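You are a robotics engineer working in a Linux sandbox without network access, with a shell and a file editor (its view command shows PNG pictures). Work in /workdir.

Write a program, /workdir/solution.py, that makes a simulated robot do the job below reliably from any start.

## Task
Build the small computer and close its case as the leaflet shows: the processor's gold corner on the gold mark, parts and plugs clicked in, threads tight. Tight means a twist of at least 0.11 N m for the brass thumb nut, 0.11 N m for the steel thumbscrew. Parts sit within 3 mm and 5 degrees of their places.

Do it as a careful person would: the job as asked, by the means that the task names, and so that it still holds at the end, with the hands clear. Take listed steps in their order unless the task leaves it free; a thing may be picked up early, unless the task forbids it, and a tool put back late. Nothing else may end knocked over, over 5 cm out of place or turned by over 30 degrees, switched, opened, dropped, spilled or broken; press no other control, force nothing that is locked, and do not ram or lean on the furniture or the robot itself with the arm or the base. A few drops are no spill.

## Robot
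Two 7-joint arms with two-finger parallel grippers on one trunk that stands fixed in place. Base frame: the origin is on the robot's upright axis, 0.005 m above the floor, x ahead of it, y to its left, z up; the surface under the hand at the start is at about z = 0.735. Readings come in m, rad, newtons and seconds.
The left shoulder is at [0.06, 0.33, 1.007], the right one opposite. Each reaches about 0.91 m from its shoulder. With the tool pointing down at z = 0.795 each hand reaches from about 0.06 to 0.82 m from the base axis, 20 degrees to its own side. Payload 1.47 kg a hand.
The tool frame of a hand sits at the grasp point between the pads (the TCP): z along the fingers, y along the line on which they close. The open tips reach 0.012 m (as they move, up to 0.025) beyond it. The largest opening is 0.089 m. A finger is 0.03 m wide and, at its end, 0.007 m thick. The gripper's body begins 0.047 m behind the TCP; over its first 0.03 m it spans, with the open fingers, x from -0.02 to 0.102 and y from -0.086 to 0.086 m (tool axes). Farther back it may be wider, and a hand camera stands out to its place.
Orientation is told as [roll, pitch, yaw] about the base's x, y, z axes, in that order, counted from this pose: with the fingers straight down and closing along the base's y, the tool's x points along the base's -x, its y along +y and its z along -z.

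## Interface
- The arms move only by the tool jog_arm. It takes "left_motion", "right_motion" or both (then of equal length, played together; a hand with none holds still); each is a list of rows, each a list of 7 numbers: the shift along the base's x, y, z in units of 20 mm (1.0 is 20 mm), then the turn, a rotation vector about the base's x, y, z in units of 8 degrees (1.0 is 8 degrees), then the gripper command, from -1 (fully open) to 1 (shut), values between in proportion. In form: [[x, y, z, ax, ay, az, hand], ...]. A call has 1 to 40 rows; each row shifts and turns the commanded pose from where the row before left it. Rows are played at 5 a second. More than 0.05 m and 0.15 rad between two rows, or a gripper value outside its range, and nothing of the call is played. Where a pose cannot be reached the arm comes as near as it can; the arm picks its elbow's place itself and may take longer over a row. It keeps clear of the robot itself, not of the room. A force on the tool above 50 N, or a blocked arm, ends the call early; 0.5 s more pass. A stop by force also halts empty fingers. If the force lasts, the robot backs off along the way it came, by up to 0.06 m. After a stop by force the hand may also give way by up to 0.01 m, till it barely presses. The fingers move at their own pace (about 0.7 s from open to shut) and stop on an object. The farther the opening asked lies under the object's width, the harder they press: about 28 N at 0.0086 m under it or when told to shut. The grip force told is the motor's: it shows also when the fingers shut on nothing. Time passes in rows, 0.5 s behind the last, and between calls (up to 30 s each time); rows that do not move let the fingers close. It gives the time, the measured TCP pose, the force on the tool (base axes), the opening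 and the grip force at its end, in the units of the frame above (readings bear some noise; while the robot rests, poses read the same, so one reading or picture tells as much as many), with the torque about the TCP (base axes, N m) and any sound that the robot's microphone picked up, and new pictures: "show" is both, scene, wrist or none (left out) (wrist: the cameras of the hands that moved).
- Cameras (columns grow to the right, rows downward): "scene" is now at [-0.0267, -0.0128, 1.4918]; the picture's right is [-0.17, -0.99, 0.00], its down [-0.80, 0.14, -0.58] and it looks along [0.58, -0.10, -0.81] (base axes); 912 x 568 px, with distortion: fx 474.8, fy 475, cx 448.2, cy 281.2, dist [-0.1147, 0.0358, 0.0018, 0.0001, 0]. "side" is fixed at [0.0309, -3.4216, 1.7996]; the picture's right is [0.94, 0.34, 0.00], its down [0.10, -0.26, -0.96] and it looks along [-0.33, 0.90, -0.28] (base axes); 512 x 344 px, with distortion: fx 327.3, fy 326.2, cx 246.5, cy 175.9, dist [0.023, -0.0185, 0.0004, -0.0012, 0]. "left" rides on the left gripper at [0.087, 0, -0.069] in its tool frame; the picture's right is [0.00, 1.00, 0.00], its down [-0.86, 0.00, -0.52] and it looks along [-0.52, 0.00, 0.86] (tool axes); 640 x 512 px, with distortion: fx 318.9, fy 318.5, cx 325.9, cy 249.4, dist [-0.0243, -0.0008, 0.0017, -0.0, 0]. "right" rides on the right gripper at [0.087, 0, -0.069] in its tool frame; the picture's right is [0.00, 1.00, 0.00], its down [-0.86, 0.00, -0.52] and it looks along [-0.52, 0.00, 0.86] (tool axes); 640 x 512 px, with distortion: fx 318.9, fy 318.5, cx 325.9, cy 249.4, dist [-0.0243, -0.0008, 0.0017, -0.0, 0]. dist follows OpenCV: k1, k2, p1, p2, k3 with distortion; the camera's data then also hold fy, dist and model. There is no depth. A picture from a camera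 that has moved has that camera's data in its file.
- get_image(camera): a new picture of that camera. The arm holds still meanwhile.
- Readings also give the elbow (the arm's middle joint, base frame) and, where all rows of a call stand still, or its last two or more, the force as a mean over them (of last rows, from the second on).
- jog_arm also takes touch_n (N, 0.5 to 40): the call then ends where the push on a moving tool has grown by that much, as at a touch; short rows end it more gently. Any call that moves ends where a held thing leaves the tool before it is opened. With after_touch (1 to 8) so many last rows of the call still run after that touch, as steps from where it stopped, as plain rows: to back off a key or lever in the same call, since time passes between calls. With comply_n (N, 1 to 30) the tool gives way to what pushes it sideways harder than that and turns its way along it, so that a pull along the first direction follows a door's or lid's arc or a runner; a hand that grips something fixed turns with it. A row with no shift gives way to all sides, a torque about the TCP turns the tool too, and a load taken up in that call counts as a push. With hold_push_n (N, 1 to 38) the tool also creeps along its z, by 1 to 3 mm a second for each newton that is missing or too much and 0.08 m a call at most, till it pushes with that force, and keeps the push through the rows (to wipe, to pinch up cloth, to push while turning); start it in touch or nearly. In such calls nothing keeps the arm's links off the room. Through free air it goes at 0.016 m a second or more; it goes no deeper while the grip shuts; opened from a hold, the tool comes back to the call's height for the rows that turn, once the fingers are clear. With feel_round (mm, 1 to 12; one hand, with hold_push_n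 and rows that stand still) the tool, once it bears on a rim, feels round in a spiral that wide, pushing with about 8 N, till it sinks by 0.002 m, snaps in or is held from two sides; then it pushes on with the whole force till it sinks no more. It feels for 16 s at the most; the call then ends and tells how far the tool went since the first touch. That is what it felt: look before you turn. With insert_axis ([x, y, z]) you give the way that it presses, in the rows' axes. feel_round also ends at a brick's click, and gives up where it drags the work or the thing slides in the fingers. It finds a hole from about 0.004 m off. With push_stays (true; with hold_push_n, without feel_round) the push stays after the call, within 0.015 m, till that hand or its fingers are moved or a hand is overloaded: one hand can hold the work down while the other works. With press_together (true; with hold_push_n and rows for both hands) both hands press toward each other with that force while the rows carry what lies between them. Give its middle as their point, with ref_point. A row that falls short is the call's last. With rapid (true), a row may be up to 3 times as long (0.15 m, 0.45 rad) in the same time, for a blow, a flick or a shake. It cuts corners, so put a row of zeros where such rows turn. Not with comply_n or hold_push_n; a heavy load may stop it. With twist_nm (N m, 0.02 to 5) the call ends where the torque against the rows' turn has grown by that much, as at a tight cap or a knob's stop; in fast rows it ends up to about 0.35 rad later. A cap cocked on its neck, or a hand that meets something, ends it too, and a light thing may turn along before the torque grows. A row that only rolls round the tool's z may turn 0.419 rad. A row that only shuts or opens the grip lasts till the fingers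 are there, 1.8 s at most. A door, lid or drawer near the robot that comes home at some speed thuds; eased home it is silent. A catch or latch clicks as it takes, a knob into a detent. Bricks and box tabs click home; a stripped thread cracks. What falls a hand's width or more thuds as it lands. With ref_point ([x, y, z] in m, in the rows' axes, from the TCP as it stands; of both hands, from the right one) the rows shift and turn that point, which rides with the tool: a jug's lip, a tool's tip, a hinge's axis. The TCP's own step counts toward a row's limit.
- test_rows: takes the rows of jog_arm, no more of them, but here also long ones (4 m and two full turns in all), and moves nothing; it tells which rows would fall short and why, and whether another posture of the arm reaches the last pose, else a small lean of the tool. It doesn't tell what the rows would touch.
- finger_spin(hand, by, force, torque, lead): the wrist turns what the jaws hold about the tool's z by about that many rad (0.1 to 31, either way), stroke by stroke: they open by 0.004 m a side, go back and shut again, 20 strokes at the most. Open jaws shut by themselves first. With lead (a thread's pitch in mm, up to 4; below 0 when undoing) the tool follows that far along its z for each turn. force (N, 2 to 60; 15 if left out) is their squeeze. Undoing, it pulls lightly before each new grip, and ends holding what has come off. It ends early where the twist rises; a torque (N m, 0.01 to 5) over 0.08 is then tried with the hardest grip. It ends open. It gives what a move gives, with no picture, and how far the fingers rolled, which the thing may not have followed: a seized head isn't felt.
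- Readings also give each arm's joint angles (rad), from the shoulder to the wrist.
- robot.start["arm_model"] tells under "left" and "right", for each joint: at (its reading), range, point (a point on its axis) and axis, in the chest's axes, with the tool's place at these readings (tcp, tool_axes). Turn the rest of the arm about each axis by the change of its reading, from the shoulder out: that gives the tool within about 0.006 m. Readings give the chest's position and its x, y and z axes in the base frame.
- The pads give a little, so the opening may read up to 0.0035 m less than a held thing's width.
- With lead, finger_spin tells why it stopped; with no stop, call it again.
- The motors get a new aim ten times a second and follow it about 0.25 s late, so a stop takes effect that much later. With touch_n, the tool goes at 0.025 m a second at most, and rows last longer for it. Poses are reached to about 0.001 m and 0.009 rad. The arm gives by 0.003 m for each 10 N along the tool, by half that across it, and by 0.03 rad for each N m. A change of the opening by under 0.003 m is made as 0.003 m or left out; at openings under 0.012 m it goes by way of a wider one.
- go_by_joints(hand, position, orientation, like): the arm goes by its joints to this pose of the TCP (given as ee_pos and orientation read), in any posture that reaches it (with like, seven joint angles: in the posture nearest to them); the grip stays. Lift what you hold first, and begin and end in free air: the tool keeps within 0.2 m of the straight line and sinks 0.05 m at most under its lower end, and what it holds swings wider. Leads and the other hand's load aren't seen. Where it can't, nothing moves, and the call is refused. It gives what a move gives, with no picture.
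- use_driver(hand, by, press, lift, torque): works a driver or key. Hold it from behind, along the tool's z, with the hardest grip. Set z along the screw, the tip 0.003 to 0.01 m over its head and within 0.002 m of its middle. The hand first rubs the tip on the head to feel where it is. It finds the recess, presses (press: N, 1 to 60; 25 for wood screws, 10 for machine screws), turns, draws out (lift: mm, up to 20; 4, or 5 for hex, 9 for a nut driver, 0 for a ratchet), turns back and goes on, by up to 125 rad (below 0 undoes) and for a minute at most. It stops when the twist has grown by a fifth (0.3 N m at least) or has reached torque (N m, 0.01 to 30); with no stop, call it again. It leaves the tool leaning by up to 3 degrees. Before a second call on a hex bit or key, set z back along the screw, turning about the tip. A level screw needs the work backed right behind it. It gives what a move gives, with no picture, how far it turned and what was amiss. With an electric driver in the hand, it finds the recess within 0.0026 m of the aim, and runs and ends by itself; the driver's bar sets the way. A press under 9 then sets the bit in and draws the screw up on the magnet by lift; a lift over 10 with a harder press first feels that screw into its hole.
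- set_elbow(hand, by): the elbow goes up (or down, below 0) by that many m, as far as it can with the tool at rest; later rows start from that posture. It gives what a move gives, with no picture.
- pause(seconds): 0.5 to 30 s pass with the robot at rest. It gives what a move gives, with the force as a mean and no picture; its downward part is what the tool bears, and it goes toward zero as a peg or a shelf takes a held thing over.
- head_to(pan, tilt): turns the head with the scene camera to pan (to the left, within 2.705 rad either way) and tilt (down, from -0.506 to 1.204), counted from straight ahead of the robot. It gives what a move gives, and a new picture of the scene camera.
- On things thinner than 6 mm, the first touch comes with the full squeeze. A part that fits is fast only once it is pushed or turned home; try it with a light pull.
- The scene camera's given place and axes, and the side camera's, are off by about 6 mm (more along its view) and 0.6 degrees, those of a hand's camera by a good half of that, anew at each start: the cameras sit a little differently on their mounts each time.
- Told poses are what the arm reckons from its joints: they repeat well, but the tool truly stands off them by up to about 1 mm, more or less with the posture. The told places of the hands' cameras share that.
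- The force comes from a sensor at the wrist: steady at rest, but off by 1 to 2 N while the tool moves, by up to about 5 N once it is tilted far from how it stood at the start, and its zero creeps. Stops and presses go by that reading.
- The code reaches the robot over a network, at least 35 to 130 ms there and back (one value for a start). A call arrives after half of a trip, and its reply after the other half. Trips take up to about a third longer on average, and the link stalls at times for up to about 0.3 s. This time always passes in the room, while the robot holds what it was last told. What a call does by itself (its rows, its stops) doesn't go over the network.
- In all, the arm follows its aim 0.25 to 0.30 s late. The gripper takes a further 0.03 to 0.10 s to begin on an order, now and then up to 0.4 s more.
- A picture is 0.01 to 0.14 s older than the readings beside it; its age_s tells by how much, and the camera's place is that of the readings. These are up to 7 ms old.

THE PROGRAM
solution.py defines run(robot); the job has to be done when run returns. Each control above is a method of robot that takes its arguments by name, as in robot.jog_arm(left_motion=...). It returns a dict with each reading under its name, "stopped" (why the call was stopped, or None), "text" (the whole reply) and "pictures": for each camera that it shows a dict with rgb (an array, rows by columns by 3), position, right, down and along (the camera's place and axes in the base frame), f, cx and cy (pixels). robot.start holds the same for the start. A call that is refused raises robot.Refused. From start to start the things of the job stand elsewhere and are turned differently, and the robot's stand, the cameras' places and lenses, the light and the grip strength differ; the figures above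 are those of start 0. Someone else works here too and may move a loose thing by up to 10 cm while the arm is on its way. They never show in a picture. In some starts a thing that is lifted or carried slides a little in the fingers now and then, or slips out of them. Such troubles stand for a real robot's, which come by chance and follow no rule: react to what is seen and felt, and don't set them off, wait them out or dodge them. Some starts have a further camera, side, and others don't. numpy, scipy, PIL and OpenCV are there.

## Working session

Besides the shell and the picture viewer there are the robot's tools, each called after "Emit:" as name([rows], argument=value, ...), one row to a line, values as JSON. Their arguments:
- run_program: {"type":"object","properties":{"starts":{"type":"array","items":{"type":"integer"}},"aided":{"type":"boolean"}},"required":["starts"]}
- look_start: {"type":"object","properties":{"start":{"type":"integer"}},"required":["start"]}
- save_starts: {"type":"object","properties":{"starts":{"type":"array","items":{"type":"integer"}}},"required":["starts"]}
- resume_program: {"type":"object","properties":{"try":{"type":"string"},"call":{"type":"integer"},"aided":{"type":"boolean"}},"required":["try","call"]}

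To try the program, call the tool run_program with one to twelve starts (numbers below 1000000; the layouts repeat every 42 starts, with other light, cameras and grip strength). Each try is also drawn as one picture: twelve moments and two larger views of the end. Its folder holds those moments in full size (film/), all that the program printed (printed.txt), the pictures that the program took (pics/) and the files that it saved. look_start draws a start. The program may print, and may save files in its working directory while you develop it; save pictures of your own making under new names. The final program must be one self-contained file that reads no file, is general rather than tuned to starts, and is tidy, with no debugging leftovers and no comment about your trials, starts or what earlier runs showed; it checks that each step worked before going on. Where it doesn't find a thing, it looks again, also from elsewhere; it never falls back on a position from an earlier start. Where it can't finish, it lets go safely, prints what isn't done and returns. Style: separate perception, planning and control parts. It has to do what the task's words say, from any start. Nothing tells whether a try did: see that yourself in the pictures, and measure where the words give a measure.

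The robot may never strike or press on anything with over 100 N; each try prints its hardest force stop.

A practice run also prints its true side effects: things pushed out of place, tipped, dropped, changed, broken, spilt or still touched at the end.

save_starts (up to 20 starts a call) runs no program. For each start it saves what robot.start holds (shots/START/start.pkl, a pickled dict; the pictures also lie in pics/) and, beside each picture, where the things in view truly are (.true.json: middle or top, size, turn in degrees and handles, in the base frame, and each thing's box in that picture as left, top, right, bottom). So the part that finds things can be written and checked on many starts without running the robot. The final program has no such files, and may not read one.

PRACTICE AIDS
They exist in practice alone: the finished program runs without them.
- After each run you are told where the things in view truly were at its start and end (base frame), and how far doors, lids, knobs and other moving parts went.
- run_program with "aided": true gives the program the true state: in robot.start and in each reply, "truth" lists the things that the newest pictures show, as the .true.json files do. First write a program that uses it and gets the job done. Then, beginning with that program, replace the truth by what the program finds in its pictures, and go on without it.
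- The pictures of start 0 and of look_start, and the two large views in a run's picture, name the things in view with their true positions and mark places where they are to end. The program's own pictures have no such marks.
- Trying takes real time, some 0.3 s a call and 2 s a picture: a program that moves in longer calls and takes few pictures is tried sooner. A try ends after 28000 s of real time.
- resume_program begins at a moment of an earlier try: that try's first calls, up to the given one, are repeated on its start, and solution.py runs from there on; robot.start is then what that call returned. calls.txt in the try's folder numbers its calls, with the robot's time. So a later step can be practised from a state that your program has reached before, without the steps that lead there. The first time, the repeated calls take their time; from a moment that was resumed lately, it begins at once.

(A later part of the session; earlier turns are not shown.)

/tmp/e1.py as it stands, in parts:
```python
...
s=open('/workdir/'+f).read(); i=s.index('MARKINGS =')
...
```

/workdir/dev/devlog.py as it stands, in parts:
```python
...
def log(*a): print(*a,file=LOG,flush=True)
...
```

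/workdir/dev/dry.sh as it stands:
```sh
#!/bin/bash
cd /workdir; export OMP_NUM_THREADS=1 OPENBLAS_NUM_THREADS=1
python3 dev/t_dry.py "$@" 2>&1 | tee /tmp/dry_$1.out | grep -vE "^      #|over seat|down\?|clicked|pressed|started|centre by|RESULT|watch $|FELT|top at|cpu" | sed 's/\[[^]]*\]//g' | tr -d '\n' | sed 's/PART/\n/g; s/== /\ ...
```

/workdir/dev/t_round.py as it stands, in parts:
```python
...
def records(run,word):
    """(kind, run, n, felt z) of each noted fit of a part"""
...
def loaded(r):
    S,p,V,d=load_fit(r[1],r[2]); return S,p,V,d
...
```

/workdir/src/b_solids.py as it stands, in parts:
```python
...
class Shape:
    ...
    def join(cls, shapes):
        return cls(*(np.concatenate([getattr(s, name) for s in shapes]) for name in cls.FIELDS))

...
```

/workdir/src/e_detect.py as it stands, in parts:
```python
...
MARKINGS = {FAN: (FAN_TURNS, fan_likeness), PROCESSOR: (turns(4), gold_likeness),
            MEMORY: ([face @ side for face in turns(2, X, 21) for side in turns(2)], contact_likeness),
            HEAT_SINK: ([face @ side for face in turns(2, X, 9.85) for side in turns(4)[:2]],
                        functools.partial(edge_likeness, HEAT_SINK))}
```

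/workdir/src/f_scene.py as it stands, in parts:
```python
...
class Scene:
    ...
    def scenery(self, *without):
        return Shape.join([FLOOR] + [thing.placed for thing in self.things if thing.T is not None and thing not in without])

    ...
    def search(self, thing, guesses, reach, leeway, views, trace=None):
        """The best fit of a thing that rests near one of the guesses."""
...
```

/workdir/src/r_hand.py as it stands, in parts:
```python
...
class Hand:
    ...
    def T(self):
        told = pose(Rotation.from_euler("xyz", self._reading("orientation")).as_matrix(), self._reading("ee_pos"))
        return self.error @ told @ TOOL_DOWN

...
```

```bash
cd /workdir; cat > dev/carries2.py <<'E'
import sys,glob,re,numpy as np
H=float(sys.argv[2]) if len(sys.argv)>2 else 1000
files=sorted(glob.glob('/workdir/runs/%s_start*/log.txt'%sys.argv[1])) or sorted(glob.glob(sys.argv[1]))
tot=[]
for f in files:
    n=f.split('start')[-1].split('/')[0]; part=None; side=None; seq=[]; q={}; held=False
    def flush():
        global seq
        if seq:
            tot.append(max(s[1] for s in seq))
            if tot[-1]>H: print(n,part[:14],side,'@%d'%seq[0][0],'z',[int(s[1]) for s in seq],seq[0][3],'->',seq[-1][2])
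        seq=[]
    for i,l in enumerate(open(f),1):
        if l.startswith('PART'): flush(); part=l[5:].split(' cpu')[0].strip(); side=None
        if l.startswith('  pick'): flush(); side=l.split()[1][0].upper(); held=False
        m=re.match(r' +#\d+ t=[\d.]+ ([LR]) (\w+)',l)
        if m:
            if side and "'touch_n': 14" in l: held=True
            if side and held and m.group(1)!=side and "'touch_n': 6" in l: flush(); side=m.group(1)
            if m.group(2)=='go_':
                qq=' '.join('%.1f'%float(x) for x in re.search(r' q \[([^\]]*)\]',l).group(1).split())
                if held and m.group(1)==side: seq.append((i,float(re.search(r' p \[([^\]]*)\]',l).group(1).split()[2]),qq,q.get(side)))
                q[m.group(1)]=qq
        if l.startswith(('  watch','  set aside')): flush(); side=None
print(len(tot),np.percentile(tot,(50,75,90,95,100)), (np.array(tot)>1000).mean())
E
python3 dev/carries2.py 025 1000 | cut -c1-170
```

```text
66 processor R @117 z [1060, 1013, 877] 0.8 0.3 0.2 2.0 -0.1 0.8 -2.3 -> -0.1 1.0 0.7 1.0 -0.6 1.4 -2.9
66 cooler L @255 z [1029, 1068, 1156, 1247, 1291, 1262, 1169, 956, 856] 1.8 -0.4 -1.5 2.5 2.5 -0.8 0.8 -> 0.6 0.3 -0.1 2.0 0.0 0.8 0.7
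66 front thumb nu L @502 z [890, 1006, 898, 814] 1.3 0.2 -0.0 2.4 -0.4 1.1 1.3 -> -0.2 0.4 0.1 2.1 0.6 1.4 -1.8
66 network card L @1001 z [1008, 959] -0.7 -0.0 0.4 2.4 0.0 0.8 0.0 -> -0.2 0.1 0.5 1.9 -0.1 1.1 0.6
66 case fan R @1077 z [1018, 1029, 1020, 947] 0.1 0.6 0.4 2.0 -1.7 -0.8 0.8 -> 0.7 0.4 -0.0 1.7 -0.4 0.6 0.8
66 middle disk L @1372 z [993, 1036, 1127, 1215, 1244, 1253, 1223, 1140, 1041, 963] -1.9 -0.5 1.1 2.5 -2.6 -1.0 0.8 -> 0.7 0.5 0.1 1.4 -0.1 1.2 2.6
66 front disk L @1437 z [947, 1046, 1095, 1136, 1176, 1158, 1096, 1021, 963] -2.1 -0.4 1.4 2.3 -2.6 -1.0 -2.3 -> 0.7 0.4 0.2 1.5 -0.1 1.2 -0.5
66 right thumbscr R @1723 z [1055, 1092, 1033, 985, 949, 924] 0.4 0.2 0.0 2.3 1.9 1.3 2.6 -> 0.3 0.7 0.3 1.1 -0.2 1.3 -2.2
67 heat sink L @615 z [956, 1095, 968, 854] 0.3 0.8 -0.1 1.3 0.1 1.1 1.5 -> 0.5 0.3 0.1 2.0 -0.0 0.8 -2.6
67 network card L @1067 z [1003, 968] 0.2 0.2 -0.3 1.9 0.9 1.3 2.8 -> 0.4 0.7 0.1 1.0 -0.1 1.4 0.2
67 case fan L @1364 z [935, 1096, 956] -0.3 0.4 0.2 2.0 1.3 1.4 0.7 -> 0.8 0.6 -0.2 1.5 -0.1 0.6 0.5
67 case fan L @1529 z [1053, 892] 0.6 0.7 0.0 1.2 -0.2 1.0 0.4 -> 0.0 0.3 0.1 2.0 0.8 1.0 1.2
67 case fan L @1555 z [965, 1034, 982, 955] -0.1 0.4 -0.1 1.8 1.0 1.5 0.9 -> 0.6 0.6 0.0 1.5 -0.3 0.6 -2.6
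67 case fan L @1660 z [965, 1011, 929, 874] 0.7 0.6 -0.1 1.5 -0.2 0.6 0.5 -> -0.0 0.9 0.0 1.2 0.8 1.7 -2.4
67 case fan L @1691 z [958, 1027, 977, 954] -0.2 0.3 -0.0 1.8 1.0 1.5 0.9 -> 0.6 0.6 0.0 1.5 -0.3 0.6 -2.6
67 case fan L @1797 z [967, 1014, 931, 874] 0.6 0.6 -0.0 1.6 -0.2 0.6 0.5 -> -0.0 0.8 0.0 1.2 0.8 1.7 -2.4
67 case fan L @1828 z [966, 1037, 983, 955] -0.2 0.3 -0.0 1.8 1.0 1.5 0.9 -> 0.6 0.6 0.0 1.5 -0.3 0.6 -2.6
67 case fan L @1942 z [960, 1005, 927, 873] 0.5 0.6 0.1 1.5 -0.3 0.6 -2.6 -> -0.1 0.7 0.1 1.7 1.0 1.4 0.1
67 case fan L @1973 z [960, 1030, 978, 955] -0.3 0.3 -0.0 1.8 1.0 1.5 0.9 -> 0.6 0.6 0.0 1.5 -0.3 0.6 -2.6
67 rear disk L @2276 z [1001, 962] -0.2 -0.3 0.1 2.5 0.0 0.9 1.4 -> 0.8 0.8 -0.0 0.9 0.0 1.4 2.1
67 front disk L @2369 z [1107, 972] 0.2 -0.0 -0.3 2.2 -0.0 0.9 1.4 -> 0.8 0.5 0.1 1.3 -0.0 1.3 -0.9
67 left thumbscre R @2506 z [977, 1040, 970, 935] 0.2 0.8 0.0 1.1 1.1 1.5 -1.8 -> -0.1 0.7 0.7 1.5 -0.4 0.7 -0.1
67 right thumbscr L @2680 z [913, 1069, 990, 904] 1.1 0.8 0.1 1.3 -0.1 1.0 -2.0 -> 0.0 0.3 -0.0 1.9 0.9 1.1 1.0
68 front thumb nu L @469 z [1008, 894, 884, 907] 1.3 0.2 -0.2 2.3 -1.1 0.5 2.2 -> 0.1 0.6 -0.1 1.6 0.7 1.9 2.8
68 left memory mo L @798 z [1021, 919] -0.0 0.4 0.0 1.8 -0.0 0.9 0.2 -> 0.6 0.4 0.2 1.6 -0.1 1.1 0.7
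68 case fan R @1070 z [973, 1099, 953] 0.3 -0.0 0.2 2.6 -0.9 -0.4 -2.6 -> 0.6 0.3 -0.1 1.7 -0.0 1.1 -2.5
68 middle disk L @1324 z [1004, 964] -0.1 -0.2 -0.0 2.4 -0.0 0.9 1.8 -> 1.0 0.6 -0.0 1.3 0.0 1.3 2.4
68 front disk L @1380 z [984, 1086, 1035, 963] 0.1 -0.0 -0.3 2.3 -0.0 0.9 -1.4 -> 1.1 0.5 -0.1 1.4 0.1 1.2 2.4
68 left thumbscre L @1485 z [988, 1146, 1022, 966, 918] 1.1 0.1 0.1 2.4 -0.0 0.7 -2.6 -> -0.0 0.3 0.0 2.0 0.8 1.5 1.5
68 left thumbscre R @1502 z [1094, 1053, 1032, 1005] 0.3 0.5 0.1 1.6 0.9 1.4 -2.3 -> 0.7 0.2 -0.2 2.2 1.9 1.2 0.9
68 left thumbscre L @1518 z [1037, 1076, 972, 925] -1.3 0.3 0.9 2.2 1.1 1.6 -1.7 -> 0.7 0.7 -0.2 1.3 0.1 1.2 -0.7
69 right memory m L @794 z [1038, 923] -0.0 0.5 0.0 1.8 -0.0 0.9 -0.1 -> 0.8 0.4 -0.0 1.7 0.0 1.1 0.7
69 case fan R @1047 z [912, 928, 954, 1020, 950] 0.5 -0.1 0.1 2.6 2.1 0.7 -1.8 -> 0.9 0.2 -0.3 2.0 -0.5 0.6 1.1
69 middle disk L @1342 z [995, 1166, 967] -0.2 -0.3 0.0 2.5 0.0 0.9 1.2 -> 0.9 0.5 0.0 1.4 -0.0 1.2 -0.7
69 front disk L @1416 z [1006, 966] -0.2 -0.1 0.0 2.4 0.0 0.9 1.2 -> 1.0 0.4 -0.1 1.5 0.0 1.2 2.5
69 left thumbscre L @1538 z [1018, 1039, 1073, 991, 917] 1.3 1.3 -0.0 0.5 0.0 1.4 2.5 -> -0.1 0.2 0.0 2.1 0.8 1.5 1.5
70 left memory mo L @717 z [1101, 1018, 934] -0.4 0.2 0.0 2.0 -0.0 0.9 -0.3 -> 0.6 0.1 -0.1 2.0 0.0 1.0 0.5
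70 right memory m L @783 z [1043] -0.5 0.3 0.0 2.0 -0.0 0.9 -0.4 -> 0.1 0.1 -0.0 1.7 0.0 1.3 0.1
71 cooler L @156 z [926, 1017, 856] -0.6 0.6 -0.1 1.6 0.1 0.9 2.6 -> 0.3 0.1 0.0 2.2 0.0 0.8 0.4
71 left memory mo L @687 z [1088, 1005, 920] -0.5 0.2 0.0 2.1 -0.0 0.8 -0.5 -> 0.5 0.1 -0.1 2.0 0.0 1.0 0.5
71 right memory m L @758 z [964, 1088, 920] -0.2 0.1 -0.3 2.4 0.7 0.4 -1.2 -> 0.9 -0.0 -0.4 2.3 -0.4 0.6 1.0
71 case fan L @956 z [1017, 944, 914, 877, 855] -1.5 0.3 1.4 2.4 2.7 -0.7 0.3 -> -1.1 0.2 0.5 2.5 1.1 1.2 1.4
71 middle disk L @1285 z [972, 963, 1027, 1051, 1026, 964] -0.6 -0.3 -0.1 2.6 -0.0 0.9 -2.1 -> 0.7 0.2 -0.1 1.8 0.0 1.1 2.4
71 right thumbscr R @1598 z [1072, 1021, 916] 0.5 -0.1 -0.1 2.6 -0.0 0.6 1.8 -> 0.8 0.6 0.2 1.6 0.8 0.4 -1.3
72 cooler L @181 z [1051, 1070, 1118, 1146, 1133, 1077, 958, 858] -0.9 0.3 1.1 2.3 2.8 -0.7 -1.1 -> 0.7 0.2 -0.1 2.1 0.0 0.8 -1.0
72 right memory m L @817 z [1036, 921] -0.1 0.4 -0.1 1.9 0.0 0.8 2.7 -> 0.5 0.3 0.1 1.8 -0.0 1.1 -2.4
72 sound card R @1020 z [951, 1037, 987, 960] 0.4 0.7 0.2 1.4 0.9 1.2 -2.8 -> 0.9 0.7 -0.1 1.1 -0.1 1.2 0.8
72 case fan L @1453 z [896, 921, 997, 1092, 1159, 1166, 1102, 990, 874] -0.5 0.3 0.8 2.2 2.8 -0.7 2.0 -> 0.1 0.6 -0.2 2.0 -2.0 -1.1 -2.4
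72 rear disk L @1812 z [994, 1033, 1117, 1201, 1237, 1208, 1129, 954] 1.1 -0.4 -1.2 2.4 2.7 -0.9 1.9 -> 0.9 0.4 -0.2 1.5 0.1 1.2 2.3
72 middle disk L @1868 z [993, 966, 1029, 1071, 1104, 1128, 963] -1.6 0.3 1.6 2.2 2.7 -1.0 1.8 -> 0.9 0.3 -0.1 1.6 0.1 1.2 2.3
72 front disk L @1933 z [1041, 964] -0.2 -0.3 -0.0 2.6 -0.0 0.9 -1.7 -> 0.8 0.3 0.0 1.7 0.0 1.1 2.4
72 left thumbscre R @2029 z [1015, 971, 983, 987, 945] 1.5 0.2 -1.2 2.4 -2.8 -0.7 1.7 -> 0.6 0.5 0.2 2.0 -0.6 -0.3 2.7
73 cooler L @155 z [1042, 1064, 868] -0.5 0.4 0.1 1.9 -0.0 0.8 -2.2 -> 0.6 0.4 0.0 1.8 -0.0 0.9 -1.1
73 rear thumb nut R @199 z [1108, 999, 852] 0.0 0.3 0.1 1.9 0.2 0.9 0.1 -> 0.5 0.6 0.3 1.8 1.0 0.5 -1.7
73 left memory mo L @682 z [1099, 930] -0.1 0.5 -0.0 1.7 0.0 1.0 -0.2 -> 0.6 0.4 0.1 1.6 -0.0 1.1 0.6
73 right memory m L @750 z [1053, 931] -0.2 0.5 0.0 1.6 -0.0 1.0 -0.2 -> 0.6 0.5 0.1 1.6 -0.1 1.1 0.6
73 rear disk L @1199 z [1003, 965] -0.3 -0.2 0.0 2.5 0.0 0.9 1.0 -> 0.8 0.6 0.0 1.2 -0.0 1.3 -0.8
73 middle disk L @1244 z [943, 1033, 974] -1.3 -0.2 1.0 2.3 0.2 0.9 0.9 -> 0.8 0.5 0.1 1.4 -0.1 1.3 2.4
73 front disk L @1299 z [1015, 975] 0.2 0.0 -0.4 2.2 0.0 0.9 1.1 -> 0.9 0.4 0.0 1.5 -0.0 1.2 2.4
73 right thumbscr R @1685 z [1026, 991, 936] 0.2 0.1 -0.1 2.4 0.0 0.7 1.9 -> 0.3 0.4 0.5 1.9 1.1 0.5 1.8
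84 processor R @114 z [1086, 1077, 1026, 989, 979] 0.8 0.4 0.1 1.9 -0.0 0.8 1.1 -> 0.9 0.3 -1.4 2.1 -1.9 -0.6 0.5
85 case fan L @1009 z [1006, 1128, 1048, 959] 0.0 0.0 -0.1 2.2 0.9 1.2 1.0 -> 0.6 0.8 0.1 0.9 -0.1 1.3 -2.6
85 middle disk L @1266 z [1092, 970] -0.1 -0.2 0.1 2.4 0.0 0.9 0.9 -> 0.9 0.8 0.1 1.0 -0.1 1.4 -0.7
85 front disk L @1323 z [1052, 970] -0.4 -0.1 0.3 2.3 0.0 0.9 -2.2 -> 1.0 0.6 0.0 1.1 0.0 1.4 2.4
85 left thumbscre L @1401 z [987, 1093, 1045, 999, 952, 902] 1.2 0.3 -0.1 2.1 0.0 0.8 2.3 -> 0.0 0.4 0.0 1.8 0.8 1.5 -1.6
85 right thumbscr L @1647 z [976, 1063, 1025, 990] 0.6 0.2 0.1 1.8 -0.0 1.1 -2.7 -> -0.2 0.3 0.1 2.2 1.5 1.6 1.0
85 right thumbscr R @1662 z [1072, 931] 0.7 0.3 -0.7 2.2 1.8 1.7 -0.0 -> 0.1 0.3 0.2 1.7 -0.1 1.1 -0.6
85 right thumbscr R @1780 z [1020, 972, 917] -0.2 0.4 0.1 2.0 -0.0 0.8 -0.8 -> 0.5 0.3 0.1 2.0 0.9 0.7 -1.2
85 right thumbscr L @1794 z [1001, 931] 1.0 -0.1 -0.9 2.1 0.6 1.2 0.3 -> 1.2 0.9 -0.6 1.1 0.3 0.9 0.6
86 left memory mo L @687 z [1029, 926] -0.1 0.3 0.2 2.1 -0.4 0.4 0.6 -> 0.7 0.6 0.0 1.4 -0.4 0.9 1.0
86 right memory m L @756 z [1046, 928] -0.0 0.3 0.0 2.1 -0.2 0.3 0.4 -> 0.7 0.7 -0.0 1.2 -0.3 1.0 1.0
86 case fan L @961 z [942, 1019, 973, 953] 0.1 0.3 -0.3 1.9 1.1 1.5 -2.3 -> 0.7 0.8 -0.1 1.2 -0.4 0.9 0.9
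86 rear disk L @1199 z [992, 1040, 1051, 960] -0.5 -0.2 0.6 2.5 -0.4 0.9 1.8 -> 0.7 1.1 0.2 0.5 0.1 1.3 -0.8
86 middle disk L @1255 z [1119, 1120, 1097, 971] -0.3 -0.0 0.5 2.3 -0.5 0.9 1.9 -> 0.7 0.9 0.1 0.9 0.2 1.1 -0.8
86 front disk L @1316 z [1094, 1036, 970] 0.1 0.1 0.0 2.1 -0.5 0.9 1.9 -> 0.7 0.8 0.1 1.1 0.2 1.0 -0.8
86 right thumbscr R @1678 z [911, 1019, 991, 964] 0.9 0.7 -0.0 1.5 0.0 1.0 2.3 -> 0.1 0.6 0.3 1.8 1.4 1.2 -0.1
86 right thumbscr L @1856 z [823, 873, 939, 997, 1031, 1034, 1012, 977] 0.1 0.6 0.6 1.7 2.8 -0.9 -0.2 -> 0.1 0.4 -0.1 2.5 -0.9 -1.2 2.8
86 right thumbscr R @1877 z [1044, 965, 933] 0.0 1.0 0.2 1.0 1.1 1.7 0.5 -> -0.4 0.7 0.7 1.5 -0.4 0.7 -0.2
87 processor R @154 z [953, 1073, 856] -0.3 0.6 0.6 1.6 -0.4 1.0 -2.8 -> 0.7 0.5 0.1 1.7 -0.1 1.0 -2.4
87 cooler L @191 z [935, 1008, 1057, 1038, 970, 870] 1.7 -0.5 -1.4 2.5 2.5 -0.8 1.1 -> 0.8 0.2 -0.2 2.1 0.1 0.8 0.6
87 rear thumb nut L @240 z [1077, 967, 975, 905] 0.9 0.7 0.1 1.3 -0.2 1.1 -1.6 -> -0.1 0.6 -0.1 1.8 0.7 2.0 -0.7
87 heat sink L @666 z [873, 934, 992, 1071, 1089, 977, 858] -0.7 0.2 1.2 2.3 2.8 -0.7 2.4 -> 0.1 -0.1 0.3 2.5 0.0 0.8 2.1
87 left memory mo L @719 z [1099, 933] -0.3 0.3 -0.0 1.9 0.0 0.9 -0.1 -> 0.5 0.2 0.1 1.9 -0.0 1.0 0.7
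87 right memory m L @788 z [928, 1015, 931] 0.6 0.2 -0.9 2.4 0.7 0.3 -0.8 -> 0.8 0.1 -0.1 2.1 -0.4 0.7 1.1
87 case fan R @990 z [900, 934, 979, 1045, 959] 0.7 0.2 0.3 2.6 0.2 -0.7 -0.1 -> 0.8 0.3 -0.1 1.8 -0.5 0.6 1.0
87 rear disk L @1196 z [1066, 1042, 965] -0.4 -0.4 -0.1 2.6 -0.0 0.9 -2.3 -> 0.9 0.4 -0.1 1.5 0.0 1.2 2.5
87 middle disk L @1253 z [979, 974, 1057, 976] -0.4 -0.3 0.0 2.5 0.0 0.9 0.9 -> 1.0 0.3 -0.1 1.6 0.0 1.2 2.5
87 left thumbscre R @1393 z [964, 1108, 1039, 928] 1.5 -0.7 -1.2 2.7 -0.8 0.9 2.4 -> 0.7 0.3 0.2 2.0 1.1 0.4 1.5
87 right thumbscr R @1581 z [1067, 1026, 1002, 988, 969] 0.4 0.2 -0.1 2.1 0.0 0.8 1.1 -> 0.2 0.4 0.7 2.0 1.7 0.8 2.8
87 right thumbscr R @1611 z [1003, 965, 938] 0.8 0.0 -0.1 2.1 1.0 0.7 0.6 -> 0.3 0.5 0.2 1.4 -0.1 1.2 -1.6
261 [ 979.  1027.6 1088.9 1107.5 1291.7] 0.3448275862068966
```

```bash
cd /workdir; cp -r src /tmp/src_before; cat dev/t_dry.py; (time dev/dry.sh 66 69 72 > /tmp/before_a.txt; cp /tmp/dry_66.out /tmp/before_66.out) 2>&1 | grep real & (dev/dry.sh 84 87 73 > /tmp/before_b.txt; cp /tmp/dry_84.out /tmp/before_84.out); wait; python3 dev/carries2.py '/tmp/before_*.out' 1100 | cut -c1-170; grep -c FAILED /tmp/before_*.out
```

```text
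exec(open('/workdir/dev/lab.py').read()); exec(open('/workdir/dev/fake.py').read())
RUNS={int(r.split('start')[1].split('/')[0]):r.split('/')[1] for r in sorted(glob.glob('runs/*/found.pkl'))}
for i in [int(a) for a in sys.argv[1:] if a.isdigit()]: print('== start',i); dry(i,None,[a for a in sys.argv[1:] if not a.isdigit()])
Still running in the background as job /tmp/bash_jobs.1000/0342c8b33064 (pid 5792).
```

```bash
cd /workdir; cat > dev/t_orient.py <<'E'
exec(open('/workdir/dev/t_round.py').read())
np.set_printoptions(precision=2,suppress=True,linewidth=200)
run,word=sys.argv[1:3]; only=sys.argv[3:]
for r in records(run,word):
    if r[2] is None or only and r[1].split('start')[-1] not in only: continue
    S,p,V,d=loaded(r); p.T=d['T']
    if p.shape not in MARKINGS: continue
    ways,marks=MARKINGS[p.shape]; sc=S.scenery(p)
    for v in V: print(r[1][-2:],r[2],r[0],'d%.0f'%(np.linalg.norm(v.eye-p.centre)*1e3),np.array([marks(p.T@w,v,sc) for w in ways]))
E
sleep 120; cat /tmp/bash_jobs.1000/0342c8b33064/stdout; grep -c PART /tmp/dry_66.out /tmp/dry_84.out
```

```text
exec(open('/workdir/dev/lab.py').read()); exec(open('/workdir/dev/fake.py').read())
RUNS={int(r.split('start')[1].split('/')[0]):r.split('/')[1] for r in sorted(glob.glob('runs/*/found.pkl'))}
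for i in [int(a) for a in sys.argv[1:] if a.isdigit()]: print('== start',i); dry(i,None,[a for a in sys.argv[1:] if not a.isdigit()])
real	12m44.910s
 cooler L @85 z [879, 991, 1107, 1060, 956, 856] 1.8 -0.4 -1.5 2.5 2.5 -0.8 0.8 -> 0.6 0.3 -0.1 2.0 0.1 0.8 0.7
 rear disk L @771 z [1052, 1062, 1120, 1187, 1224, 1203, 1128, 1030, 953] 0.4 -0.4 -0.7 2.6 2.8 -0.9 1.8 -> 0.9 0.6 -0.2 1.3 0.1 1.3 2.5
 middle disk L @810 z [992, 1024, 1093, 1181, 1267, 1358, 1316, 1125, 963] -1.9 -0.4 1.1 2.5 -2.7 -1.0 -2.4 -> 0.8 0.5 -0.0 1.4 0.0 1.3 2.6
 front disk L @849 z [941, 1026, 1127, 1222, 1330, 1316, 1123, 963] -2.2 -0.5 1.4 2.3 -2.6 -1.0 -2.4 -> 0.9 0.4 -0.0 1.5 0.0 1.2 2.6
 left thumbscre L @1059 z [964, 1149, 1046, 924] -1.3 -0.1 0.6 2.5 -2.1 -1.3 2.1 -> 0.6 0.4 -0.3 1.6 0.1 1.1 0.5
 middle disk L @2110 z [995, 1166, 966] -0.2 -0.3 0.0 2.5 0.0 0.9 1.2 -> 0.9 0.5 0.0 1.4 -0.0 1.2 -0.7
 rear disk L @3412 z [993, 1040, 1134, 1254, 1130, 954] 1.1 -0.4 -1.2 2.4 2.7 -1.0 1.9 -> 0.8 0.4 0.0 1.5 -0.0 1.2 -0.7
 middle disk L @3449 z [993, 968, 1031, 1130, 964] -1.7 0.3 1.6 2.2 2.8 -0.9 1.8 -> 0.9 0.4 -0.1 1.6 0.1 1.2 -0.7
 right thumbscr R @3858 z [914, 963, 1000, 1146, 926] 0.9 0.5 -0.8 2.2 1.5 0.4 -1.6 -> 0.7 0.6 0.1 1.6 1.1 1.1 -2.8
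 left memory mo L @496 z [1113, 920] -0.0 0.8 -0.0 1.1 0.0 1.2 -0.4 -> 0.8 0.6 -0.1 1.4 0.1 1.2 0.4
 right memory m L @532 z [1103, 920] -0.1 1.0 0.0 0.9 -0.0 1.2 -0.5 -> 0.8 0.6 -0.1 1.3 0.1 1.2 0.4
 middle disk L @804 z [1112, 963] 0.1 0.1 -0.2 2.2 0.0 0.9 1.1 -> 0.8 0.6 0.1 1.2 -0.1 1.3 -0.9
 left thumbscre R @2173 z [960, 1104, 1038, 927] 1.5 -0.7 -1.2 2.7 -0.8 0.9 2.4 -> 0.7 0.3 0.2 1.9 1.1 0.5 1.5
 rear thumb nut R @2665 z [1108, 1003, 850] -0.0 0.3 0.1 1.9 0.2 0.9 0.1 -> 0.6 0.5 0.1 1.8 1.1 0.5 -1.7
 front disk L @3366 z [1104, 975] 0.2 0.0 -0.5 2.2 0.0 0.9 1.1 -> 1.1 0.4 -0.2 1.5 0.1 1.2 2.3
187 [ 974.5  1031.15 1091.26 1111.   1358.4 ] 0.3582887700534759
/tmp/before_66.out:48
/tmp/before_84.out:48
/tmp/dry_66.out:57
/tmp/dry_84.out:57
```

```bash
cd /workdir; grep FAILED /tmp/before_66.out | sed 's/.*Failed: //' | sort | uniq -c; export OMP_NUM_THREADS=1; python3 dev/t_orient.py 025 fan 66 67 68 69 71 85 | awk '{k=$1; c[k]++; if (c[k]<=12) print}' | cut -c1-100
```

```text
     12 the front thumb nut did not take its thread
     12 the left thumbscrew did not take its thread
     12 the rear thumb nut did not take its thread
     12 the right thumbscrew did not take its thread
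66 843 rest d168 [ 0.93  0.89  0.87  0.9  -0.7  -0.7  -0.7  -0.71]
66 848 giver d123 [ 0.4   0.38  0.36  0.38 -0.31 -0.31 -0.31 -0.31]
66 858 taker d159 [0. 0. 0. 0. 0. 0. 0. 0.]
66 873 seat d128 [0. 0. 0. 0. 0. 0. 0. 0.]
66 873 seat d229 [ 0.08  0.08  0.08  0.08 -0.06 -0.05 -0.05 -0.06]
66 876 seat2 d128 [0. 0. 0. 0. 0. 0. 0. 0.]
66 876 seat2 d227 [ 0.12  0.11  0.11  0.12 -0.09 -0.09 -0.08 -0.08]
66 892 result d252 [0. 0. 0. 0. 0. 0. 0. 0.]
66 892 result d167 [0. 0. 0. 0. 0. 0. 0. 0.]
67 879 rest d180 [-0.03 -0.03 -0.03 -0.03  0.05  0.05  0.05  0.04]
67 898 rest d176 [ 0.32  0.31  0.3   0.31 -0.18 -0.2  -0.2  -0.18]
67 903 giver d133 [ 0.15  0.15  0.15  0.15 -0.14 -0.15 -0.16 -0.15]
67 909 taker d176 [ 0.2   0.19  0.19  0.2  -0.12 -0.12 -0.12 -0.12]
67 922 seat d150 [ 0.22  0.21  0.22  0.24 -0.13 -0.12 -0.12 -0.12]
67 922 seat d273 [-0. -0. -0. -0. -0. -0. -0. -0.]
67 939 result d290 [0. 0. 0. 0. 0. 0. 0. 0.]
67 939 result d143 [ 0.19  0.18  0.18  0.19 -0.09 -0.09 -0.09 -0.09]
67 949 seat d143 [ 0.27  0.25  0.26  0.28 -0.15 -0.15 -0.14 -0.14]
67 949 seat d272 [-0. -0. -0. -0. -0. -0. -0. -0.]
67 952 seat2 d143 [ 0.26  0.25  0.26  0.27 -0.15 -0.15 -0.14 -0.14]
67 952 seat2 d273 [-0. -0. -0. -0. -0. -0. -0. -0.]
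68 828 rest d168 [ 0.68  0.65  0.65  0.67 -0.5  -0.5  -0.5  -0.51]
68 833 giver d124 [ 0.43  0.41  0.41  0.42 -0.34 -0.33 -0.33 -0.34]
68 841 taker d167 [ 0.16  0.16  0.16  0.16 -0.11 -0.11 -0.1  -0.1 ]
68 855 seat d139 [ 0.21  0.21  0.2   0.21 -0.13 -0.13 -0.13 -0.13]
68 855 seat d264 [-0. -0. -0. -0. -0. -0. -0. -0.]
68 872 result d282 [0. 0. 0. 0. 0. 0. 0. 0.]
68 872 result d168 [ 0.05  0.05  0.04  0.05 -0.02 -0.01 -0.01 -0.02]
69 797 rest d169 [ 0.97  0.93  0.92  0.94 -0.79 -0.78 -0.79 -0.8 ]
69 802 giver d127 [ 0.52  0.5   0.5   0.51 -0.43 -0.43 -0.44 -0.44]
69 808 taker d161 [0. 0. 0. 0. 0. 0. 0. 0.]
69 825 seat d133 [-0. -0. -0. -0.  0.  0.  0.  0.]
69 825 seat d316 [ 0.17  0.16  0.15  0.16 -0.07 -0.06 -0.07 -0.07]
69 842 result d333 [ 0.08  0.07  0.07  0.07 -0.04 -0.04 -0.04 -0.04]
69 842 result d172 [-0. -0. -0. -0.  0.  0.  0.  0.]
71 738 rest d162 [ 0.85  0.8   0.79  0.81 -0.63 -0.63 -0.64 -0.64]
71 743 giver d116 [ 0.42  0.39  0.39  0.4  -0.29 -0.3  -0.3  -0.3 ]
71 753 taker d166 [0. 0. 0. 0. 0. 0. 0. 0.]
71 763 giver d116 [ 0.32  0.31  0.3   0.3  -0.21 -0.22 -0.23 -0.23]
71 770 taker d166 [0. 0. 0. 0. 0. 0. 0. 0.]
71 786 seat d134 [-0. -0. -0. -0.  0.  0.  0.  0.]
71 786 seat d225 [ 0.07  0.06  0.06  0.06 -0.04 -0.05 -0.05 -0.05]
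71 789 seat2 d134 [-0. -0. -0. -0.  0.  0.  0.  0.]
71 789 seat2 d225 [ 0.06  0.06  0.06  0.06 -0.04 -0.04 -0.05 -0.04]
71 800 result d244 [0. 0. 0. 0. 0. 0. 0. 0.]
71 800 result d175 [0. 0. 0. 0. 0. 0. 0. 0.]
85 772 rest d170 [ 0.87  0.8   0.8   0.83 -0.68 -0.67 -0.66 -0.68]
85 777 giver d128 [ 0.54  0.52  0.52  0.52 -0.45 -0.44 -0.44 -0.45]
85 783 taker d176 [ 0.14  0.14  0.14  0.14 -0.09 -0.08 -0.08 -0.08]
85 798 seat d152 [ 0.21  0.2   0.2   0.21 -0.12 -0.12 -0.12 -0.12]
85 798 seat d228 [-0. -0. -0. -0.  0.  0.  0.  0.]
85 809 result d181 [ 0.06  0.05  0.04  0.05 -0.02 -0.01 -0.01 -0.02]
85 809 result d244 [0. 0. 0. 0. 0. 0. 0. 0.]
```

```bash
cd /workdir; export OMP_NUM_THREADS=1; python3 dev/t_orient.py 025 module 66 69 70 85 | cut -c1-100; grep -h "orient case fan" runs/025_start*/log.txt | cut -c1-90 | head -40
```

```text
66 643 rest d178 [9.95 9.95 6.86 6.86]
66 656 seat d132 [9.47 9.47 3.39 3.39]
66 656 seat d249 [14.65 11.54  5.84  5.83]
66 676 result d165 [10.24 10.24  5.51  5.51]
66 676 result d264 [11.67 11.67  6.9   6.85]
66 692 rest d180 [9.85 9.85 5.28 5.28]
66 696 rest d180 [8.43 8.43 4.25 4.25]
66 710 seat d135 [8.06 8.06 3.63 3.63]
66 710 seat d289 [13.56  8.94  4.18  4.18]
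66 734 result d173 [10.27 10.27  6.1   6.1 ]
66 734 result d304 [10.21 10.21  5.9   6.9 ]
69 572 rest d174 [10.13 10.13  6.39  6.39]
69 587 seat d128 [6.45 6.45 2.11 2.11]
69 587 seat d253 [12.54  8.37  6.47  6.47]
69 607 result d160 [8.85 8.85 5.67 5.67]
69 607 result d266 [11.03 11.03  7.17  7.4 ]
69 625 rest d173 [6.6 6.6 2.6 2.6]
69 639 seat d129 [5.82 5.81 1.3  1.3 ]
69 639 seat d253 [13.36  7.22  6.34  6.34]
69 662 result d160 [8.61 8.61 6.16 6.16]
69 662 result d266 [12.21 12.21  7.56  6.47]
70 565 rest d177 [4.86 4.86 1.64 1.64]
70 578 seat d132 [6.29 6.29 2.96 2.96]
70 578 seat d259 [12.96  7.84  6.45  6.45]
70 598 result d165 [8.75 8.75 4.99 4.98]
70 598 result d272 [11.28 11.28  8.55  9.68]
70 614 rest d178 [6.49 6.49 2.02 2.02]
70 637 rest d195 [ 5.78 17.54  6.66  6.82]
70 640 rest d130 [ 0.76 23.52  9.05  8.94]
70 645 giver d84 [13.44 30.12 11.02 14.23]
70 652 taker d164 [9.28 9.28 7.83 7.83]
70 669 seat d136 [7.42 7.42 4.37 4.37]
70 669 seat d253 [7.96 9.61 4.79 4.79]
70 695 result d272 [5.85 5.85 4.54 4.54]
70 695 result d130 [6.88 6.88 2.8  2.81]
70 699 result d271 [8.44 8.44 7.64 7.64]
70 699 result d168 [10.84 10.84  8.25  8.25]
70 743 rest d186 [ 6.84  6.84 10.38 10.38]
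70 775 rest d186 [3.64 3.63 7.36 7.36]
70 807 rest d186 [3.63 3.65 7.38 7.38]
70 839 rest d184 [ 6.73  6.73 10.33 10.33]
70 879 rest d175 [7.91 7.91 3.29 3.29]
70 909 rest d179 [4.66 4.66 1.7  1.7 ]
70 939 rest d180 [ 3.62  3.62 -0.27 -0.27]
70 1046 rest d163 [9.01 9.   7.76 7.76]
70 1079 rest d192 [4.72 4.72 8.29 8.29]
70 1110 rest d154 [3.17 3.17 8.13 8.13]
70 1137 rest d143 [4.27 5.39 5.28 4.61]
70 1142 rest d150 [0.43 8.36 0.97 6.65]
85 552 rest d181 [8.4  8.4  6.07 6.07]
85 566 seat d136 [6.01 6.01 3.01 3.01]
85 566 seat d293 [9.73 8.37 5.08 5.08]
85 588 result d167 [7.93 7.93 5.23 5.23]
85 588 result d313 [9.99 9.98 6.43 7.7 ]
85 605 rest d181 [7.08 7.08 3.78 3.78]
85 627 rest d181 [8.8  8.8  5.01 5.01]
85 639 seat d134 [8.26 8.27 4.22 4.28]
85 639 seat d296 [12.21  7.65  2.63  2.63]
85 662 result d166 [8.8  8.8  5.12 5.12]
85 662 result d309 [9.71 9.71 7.3  5.56]
    orient case fan [ 4.98  5.17  5.35  5.11 -4.17 -4.19 -4.14 -4.11]
    orient case fan [ 0.2   0.18  0.18  0.2  -0.02 -0.02 -0.02 -0.01]
    orient case fan [-1.13 -1.09 -1.11 -1.15  1.75  1.82  1.62  1.58]
    orient case fan [-0.02 -0.01 -0.02 -0.02  0.06  0.06  0.06  0.06]
    orient case fan [-0.03 -0.03 -0.03 -0.03  0.04  0.04  0.04  0.04]
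    orient case fan [ 0.07  0.08  0.08  0.08 -0.05 -0.05 -0.05 -0.05]
    orient case fan [ 0.08  0.08  0.08  0.08 -0.05 -0.05 -0.05 -0.05]
    orient case fan [ 0.08  0.07  0.08  0.08 -0.06 -0.06 -0.06 -0.06]
    orient case fan [ 2.14  2.24  2.36  2.21 -1.71 -1.77 -1.75 -1.7 ]
    orient case fan [ 1.76  1.7   1.63  1.67 -1.35 -1.31 -1.34 -1.37]
    orient case fan [ 4.6   4.8   5.03  4.78 -3.72 -3.84 -3.81 -3.74]
    orient case fan [ 4.02  3.92  4.05  4.21 -3.37 -3.36 -3.31 -3.32]
    orient case fan [ 6.23  6.49  6.19  5.99 -4.79 -4.82 -4.88 -4.82]
    orient case fan [ 4.94  4.74  4.91  5.22 -4.22 -4.19 -4.13 -4.14]
    orient case fan [ 5.71  5.95  6.24  5.89 -4.67 -4.79 -4.74 -4.64]
    orient case fan [ 7.05  7.41  7.07  6.82 -5.64 -5.63 -5.73 -5.7 ]
    orient case fan [ 4.78  4.55  4.45  4.63 -3.64 -3.59 -3.6  -3.69]
    orient case fan [ 2.58  2.68  2.78  2.66 -2.17 -2.19 -2.19 -2.18]
    orient case fan [ 3.78  3.6   3.5   3.65 -2.81 -2.74 -2.76 -2.84]
```

```bash
cd /workdir; export OMP_NUM_THREADS=1; sed -n 1,153p src/b_solids.py | sed -n 1,110p; (python3 dev/t_round.py screw "[(0,0,18),(0.6,0.6,18),(0.7,0.7,18),(0.8,0.5,18)]" & python3 dev/t_round.py nut "[(0,0,18),(0.7,0.7,18),(0.9,0.9,18)]"; wait)
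```

```text
@dataclass
class Solid:
    """A box, or a cylinder along its own z. Only sharp ones are fitted; only hard ones collide."""
    T: np.ndarray
    half: np.ndarray
    colour: tuple
    round: bool = False
    sharp: bool = True
    hard: bool = True


def span(middle, size):
    return middle - size / 2, middle + size / 2


def box(x, y, z, colour, **flags):
    """A box from its extents in mm; a single number is a size about zero."""
    low, high = np.array([span(0, e) if np.isscalar(e) else sorted(e) for e in (x, y, z)]).T * MM
    return [Solid(shift(*(low + high) / 2), (high - low) / 2, colour, **flags)]


def rod(x, y, z, diameter, colour, **flags):
    return box(span(x, diameter), span(y, diameter), z, colour, round=True, **flags)


def well(x, y, z, wall, colour, **flags):
    """Four walls round an opening."""
    wide = (y[0] - wall, y[1] + wall)
    return (box((x[0] - wall, x[0]), wide, z, colour, **flags) + box((x[1], x[1] + wall), wide, z, colour, **flags)
            + box(x, (wide[0], y[0]), z, colour, **flags) + box(x, (y[1], wide[1]), z, colour, **flags))


def moved(T, solids):
    return [Solid(T @ s.T, s.half, s.colour, s.round, s.sharp, s.hard) for s in solids]


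class Shape:
    """A set of solids, held as arrays for casting rays and measuring clearances."""
    FIELDS = ("T", "half", "colour", "round", "sharp", "hard")
    CORNERS = np.array(list(itertools.product((-1, 1), repeat=3)))

    def __init__(self, T, half, colour, is_round, sharp, hard):
        self.T, self.half, self.colour, self.round, self.sharp, self.hard = T, half, colour, is_round, sharp, hard
        self.R, self.centre, self.radius = T[:, :3, :3], T[:, :3, 3], np.linalg.norm(half, axis=1)

    @classmethod
    def of(cls, *groups):
        return cls(*(np.array([getattr(s, name) for group in groups for s in group]) for name in cls.FIELDS))

    @classmethod
    def join(cls, shapes):
        return cls(*(np.concatenate([getattr(s, name) for s in shapes]) for name in cls.FIELDS))

    def __len__(self):
        return len(self.T)

    def __getitem__(self, which):
        return Shape(*(getattr(self, name)[which] for name in self.FIELDS))

    def at(self, T):
        return Shape(T @ self.T, self.half, self.colour, self.round, self.sharp, self.hard)

    def corners(self):
        return (np.einsum("nij,nkj->nki", self.R, self.half[:, None] * self.CORNERS) + self.centre[:, None]).reshape(-1, 3)

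    def inner_points(self, count):
        """Points scattered through the solids, and the solid of each."""
        random, volume = np.random.default_rng(0), np.prod(self.half + MM, 1)
        solids = random.choice(len(self), count, p=volume / volume.sum())
        offsets = self.half[solids] * random.uniform(-0.8, 0.8, (count, 3))
        return self.centre[solids] + np.einsum("nij,nj->ni", self.R[solids], offsets), solids

    def bounds(self):
        """The one box, along the frame's axes, that holds all the solids."""
        corners = self.corners() / MM
        return Shape.of(box(*zip(corners.min(0), corners.max(0)), self.colour[0], sharp=False))

    def distance(self, points):
        """How far each point is from the nearest solid, taken as a box."""
        beyond = np.array([np.abs(points @ axis - np.sum(self.centre.T * axis, 0)) - half for axis, half in zip(self.R.T, self.half.T)])
        return (np.sqrt(np.sum(np.maximum(beyond, 0) ** 2, 0)) + np.minimum(beyond.max(0), 0)).min(-1)

    def cast(self, origin, rays):
        """For each unit ray: the distance to the first solid, its index (-1: none) and the normal there."""
        toward = self.centre - origin
        beyond = np.sum(toward ** 2, 1) - self.radius ** 2
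        ray, solid = np.nonzero(rays @ toward.T >= np.where(beyond > 0, np.sqrt(np.abs(beyond)), -np.inf))
        start, half, is_round = -np.einsum("nji,nj->ni", self.R, toward)[solid], self.half[solid], self.round[solid]
        way = np.einsum("nji,nj->ni", self.R[solid], rays[ray]) + 1e-12
        middle, extent = -start / way, half / np.abs(way)
        o, d = start[is_round, :2], way[is_round, :2]
        speed = np.sum(d * d, 1)
        nearest = -np.sum(o * d, 1) / speed
        chord = nearest ** 2 - (np.sum(o * o, 1) - half[is_round, 0] ** 2) / speed
        middle[is_round, :2] = nearest[:, None]
        extent[is_round, :2] = (np.sign(chord) * np.sqrt(np.abs(chord)))[:, None]
        enter = middle - extent
        near = enter.max(1)
        hits = np.flatnonzero((near < (middle + extent).min(1)) & (near > 0))
        hits = hits[np.argsort(-near[hits])]
        first = np.full(len(rays), -1)
        first[ray[hits]] = hits
        found = first >= 0
        first = first[found]
        face = enter[first].argmax(1)
        local = -np.sign(way[first]) * np.eye(3)[face]
        curved = is_round[first] & (face < 2)
        local[curved] = unit((start[first] + way[first] * near[first, None]) * (1, 1, 0))[curved]
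        distance, index, normal = np.full(len(rays), np.inf), np.full(len(rays), -1), np.zeros((len(rays), 3))
        distance[found], index[found] = near[first], solid[first]
0 0 18 rest s0.705 d 1.96+-1.38 | taker s0.788 d 1.97+-1.59 | result s0.835 d 1.79+-1.89 |
0.7 0.7 18 rest s0.707 d 1.04+-1.42 | taker s0.691 d 0.41+-1.38 | result s0.710 d 0.24+-1.22 |
0.9 0.9 18 rest s0.709 d 0.62+-1.46 | taker s0.693 d -0.11+-1.48 | result s0.701 d -0.38+-0.97 |
0 0 18 rest s0.544 d 1.25+-1.08 | taker s0.649 d 0.88+-2.08 | result s0.743 d 0.25+-1.26 |
0.6 0.6 18 rest s0.515 d -0.12+-1.08 | taker s0.580 d -0.13+-2.14 | result s0.628 d -1.11+-1.52 |
0.7 0.7 18 rest s0.517 d -0.42+-0.95 | taker s0.560 d -0.25+-1.97 | result s0.584 d -0.93+-1.50 |
0.8 0.5 18 rest s0.515 d -0.15+-0.85 | taker s0.590 d -0.10+-2.11 | result s0.616 d -0.24+-1.39 |
```

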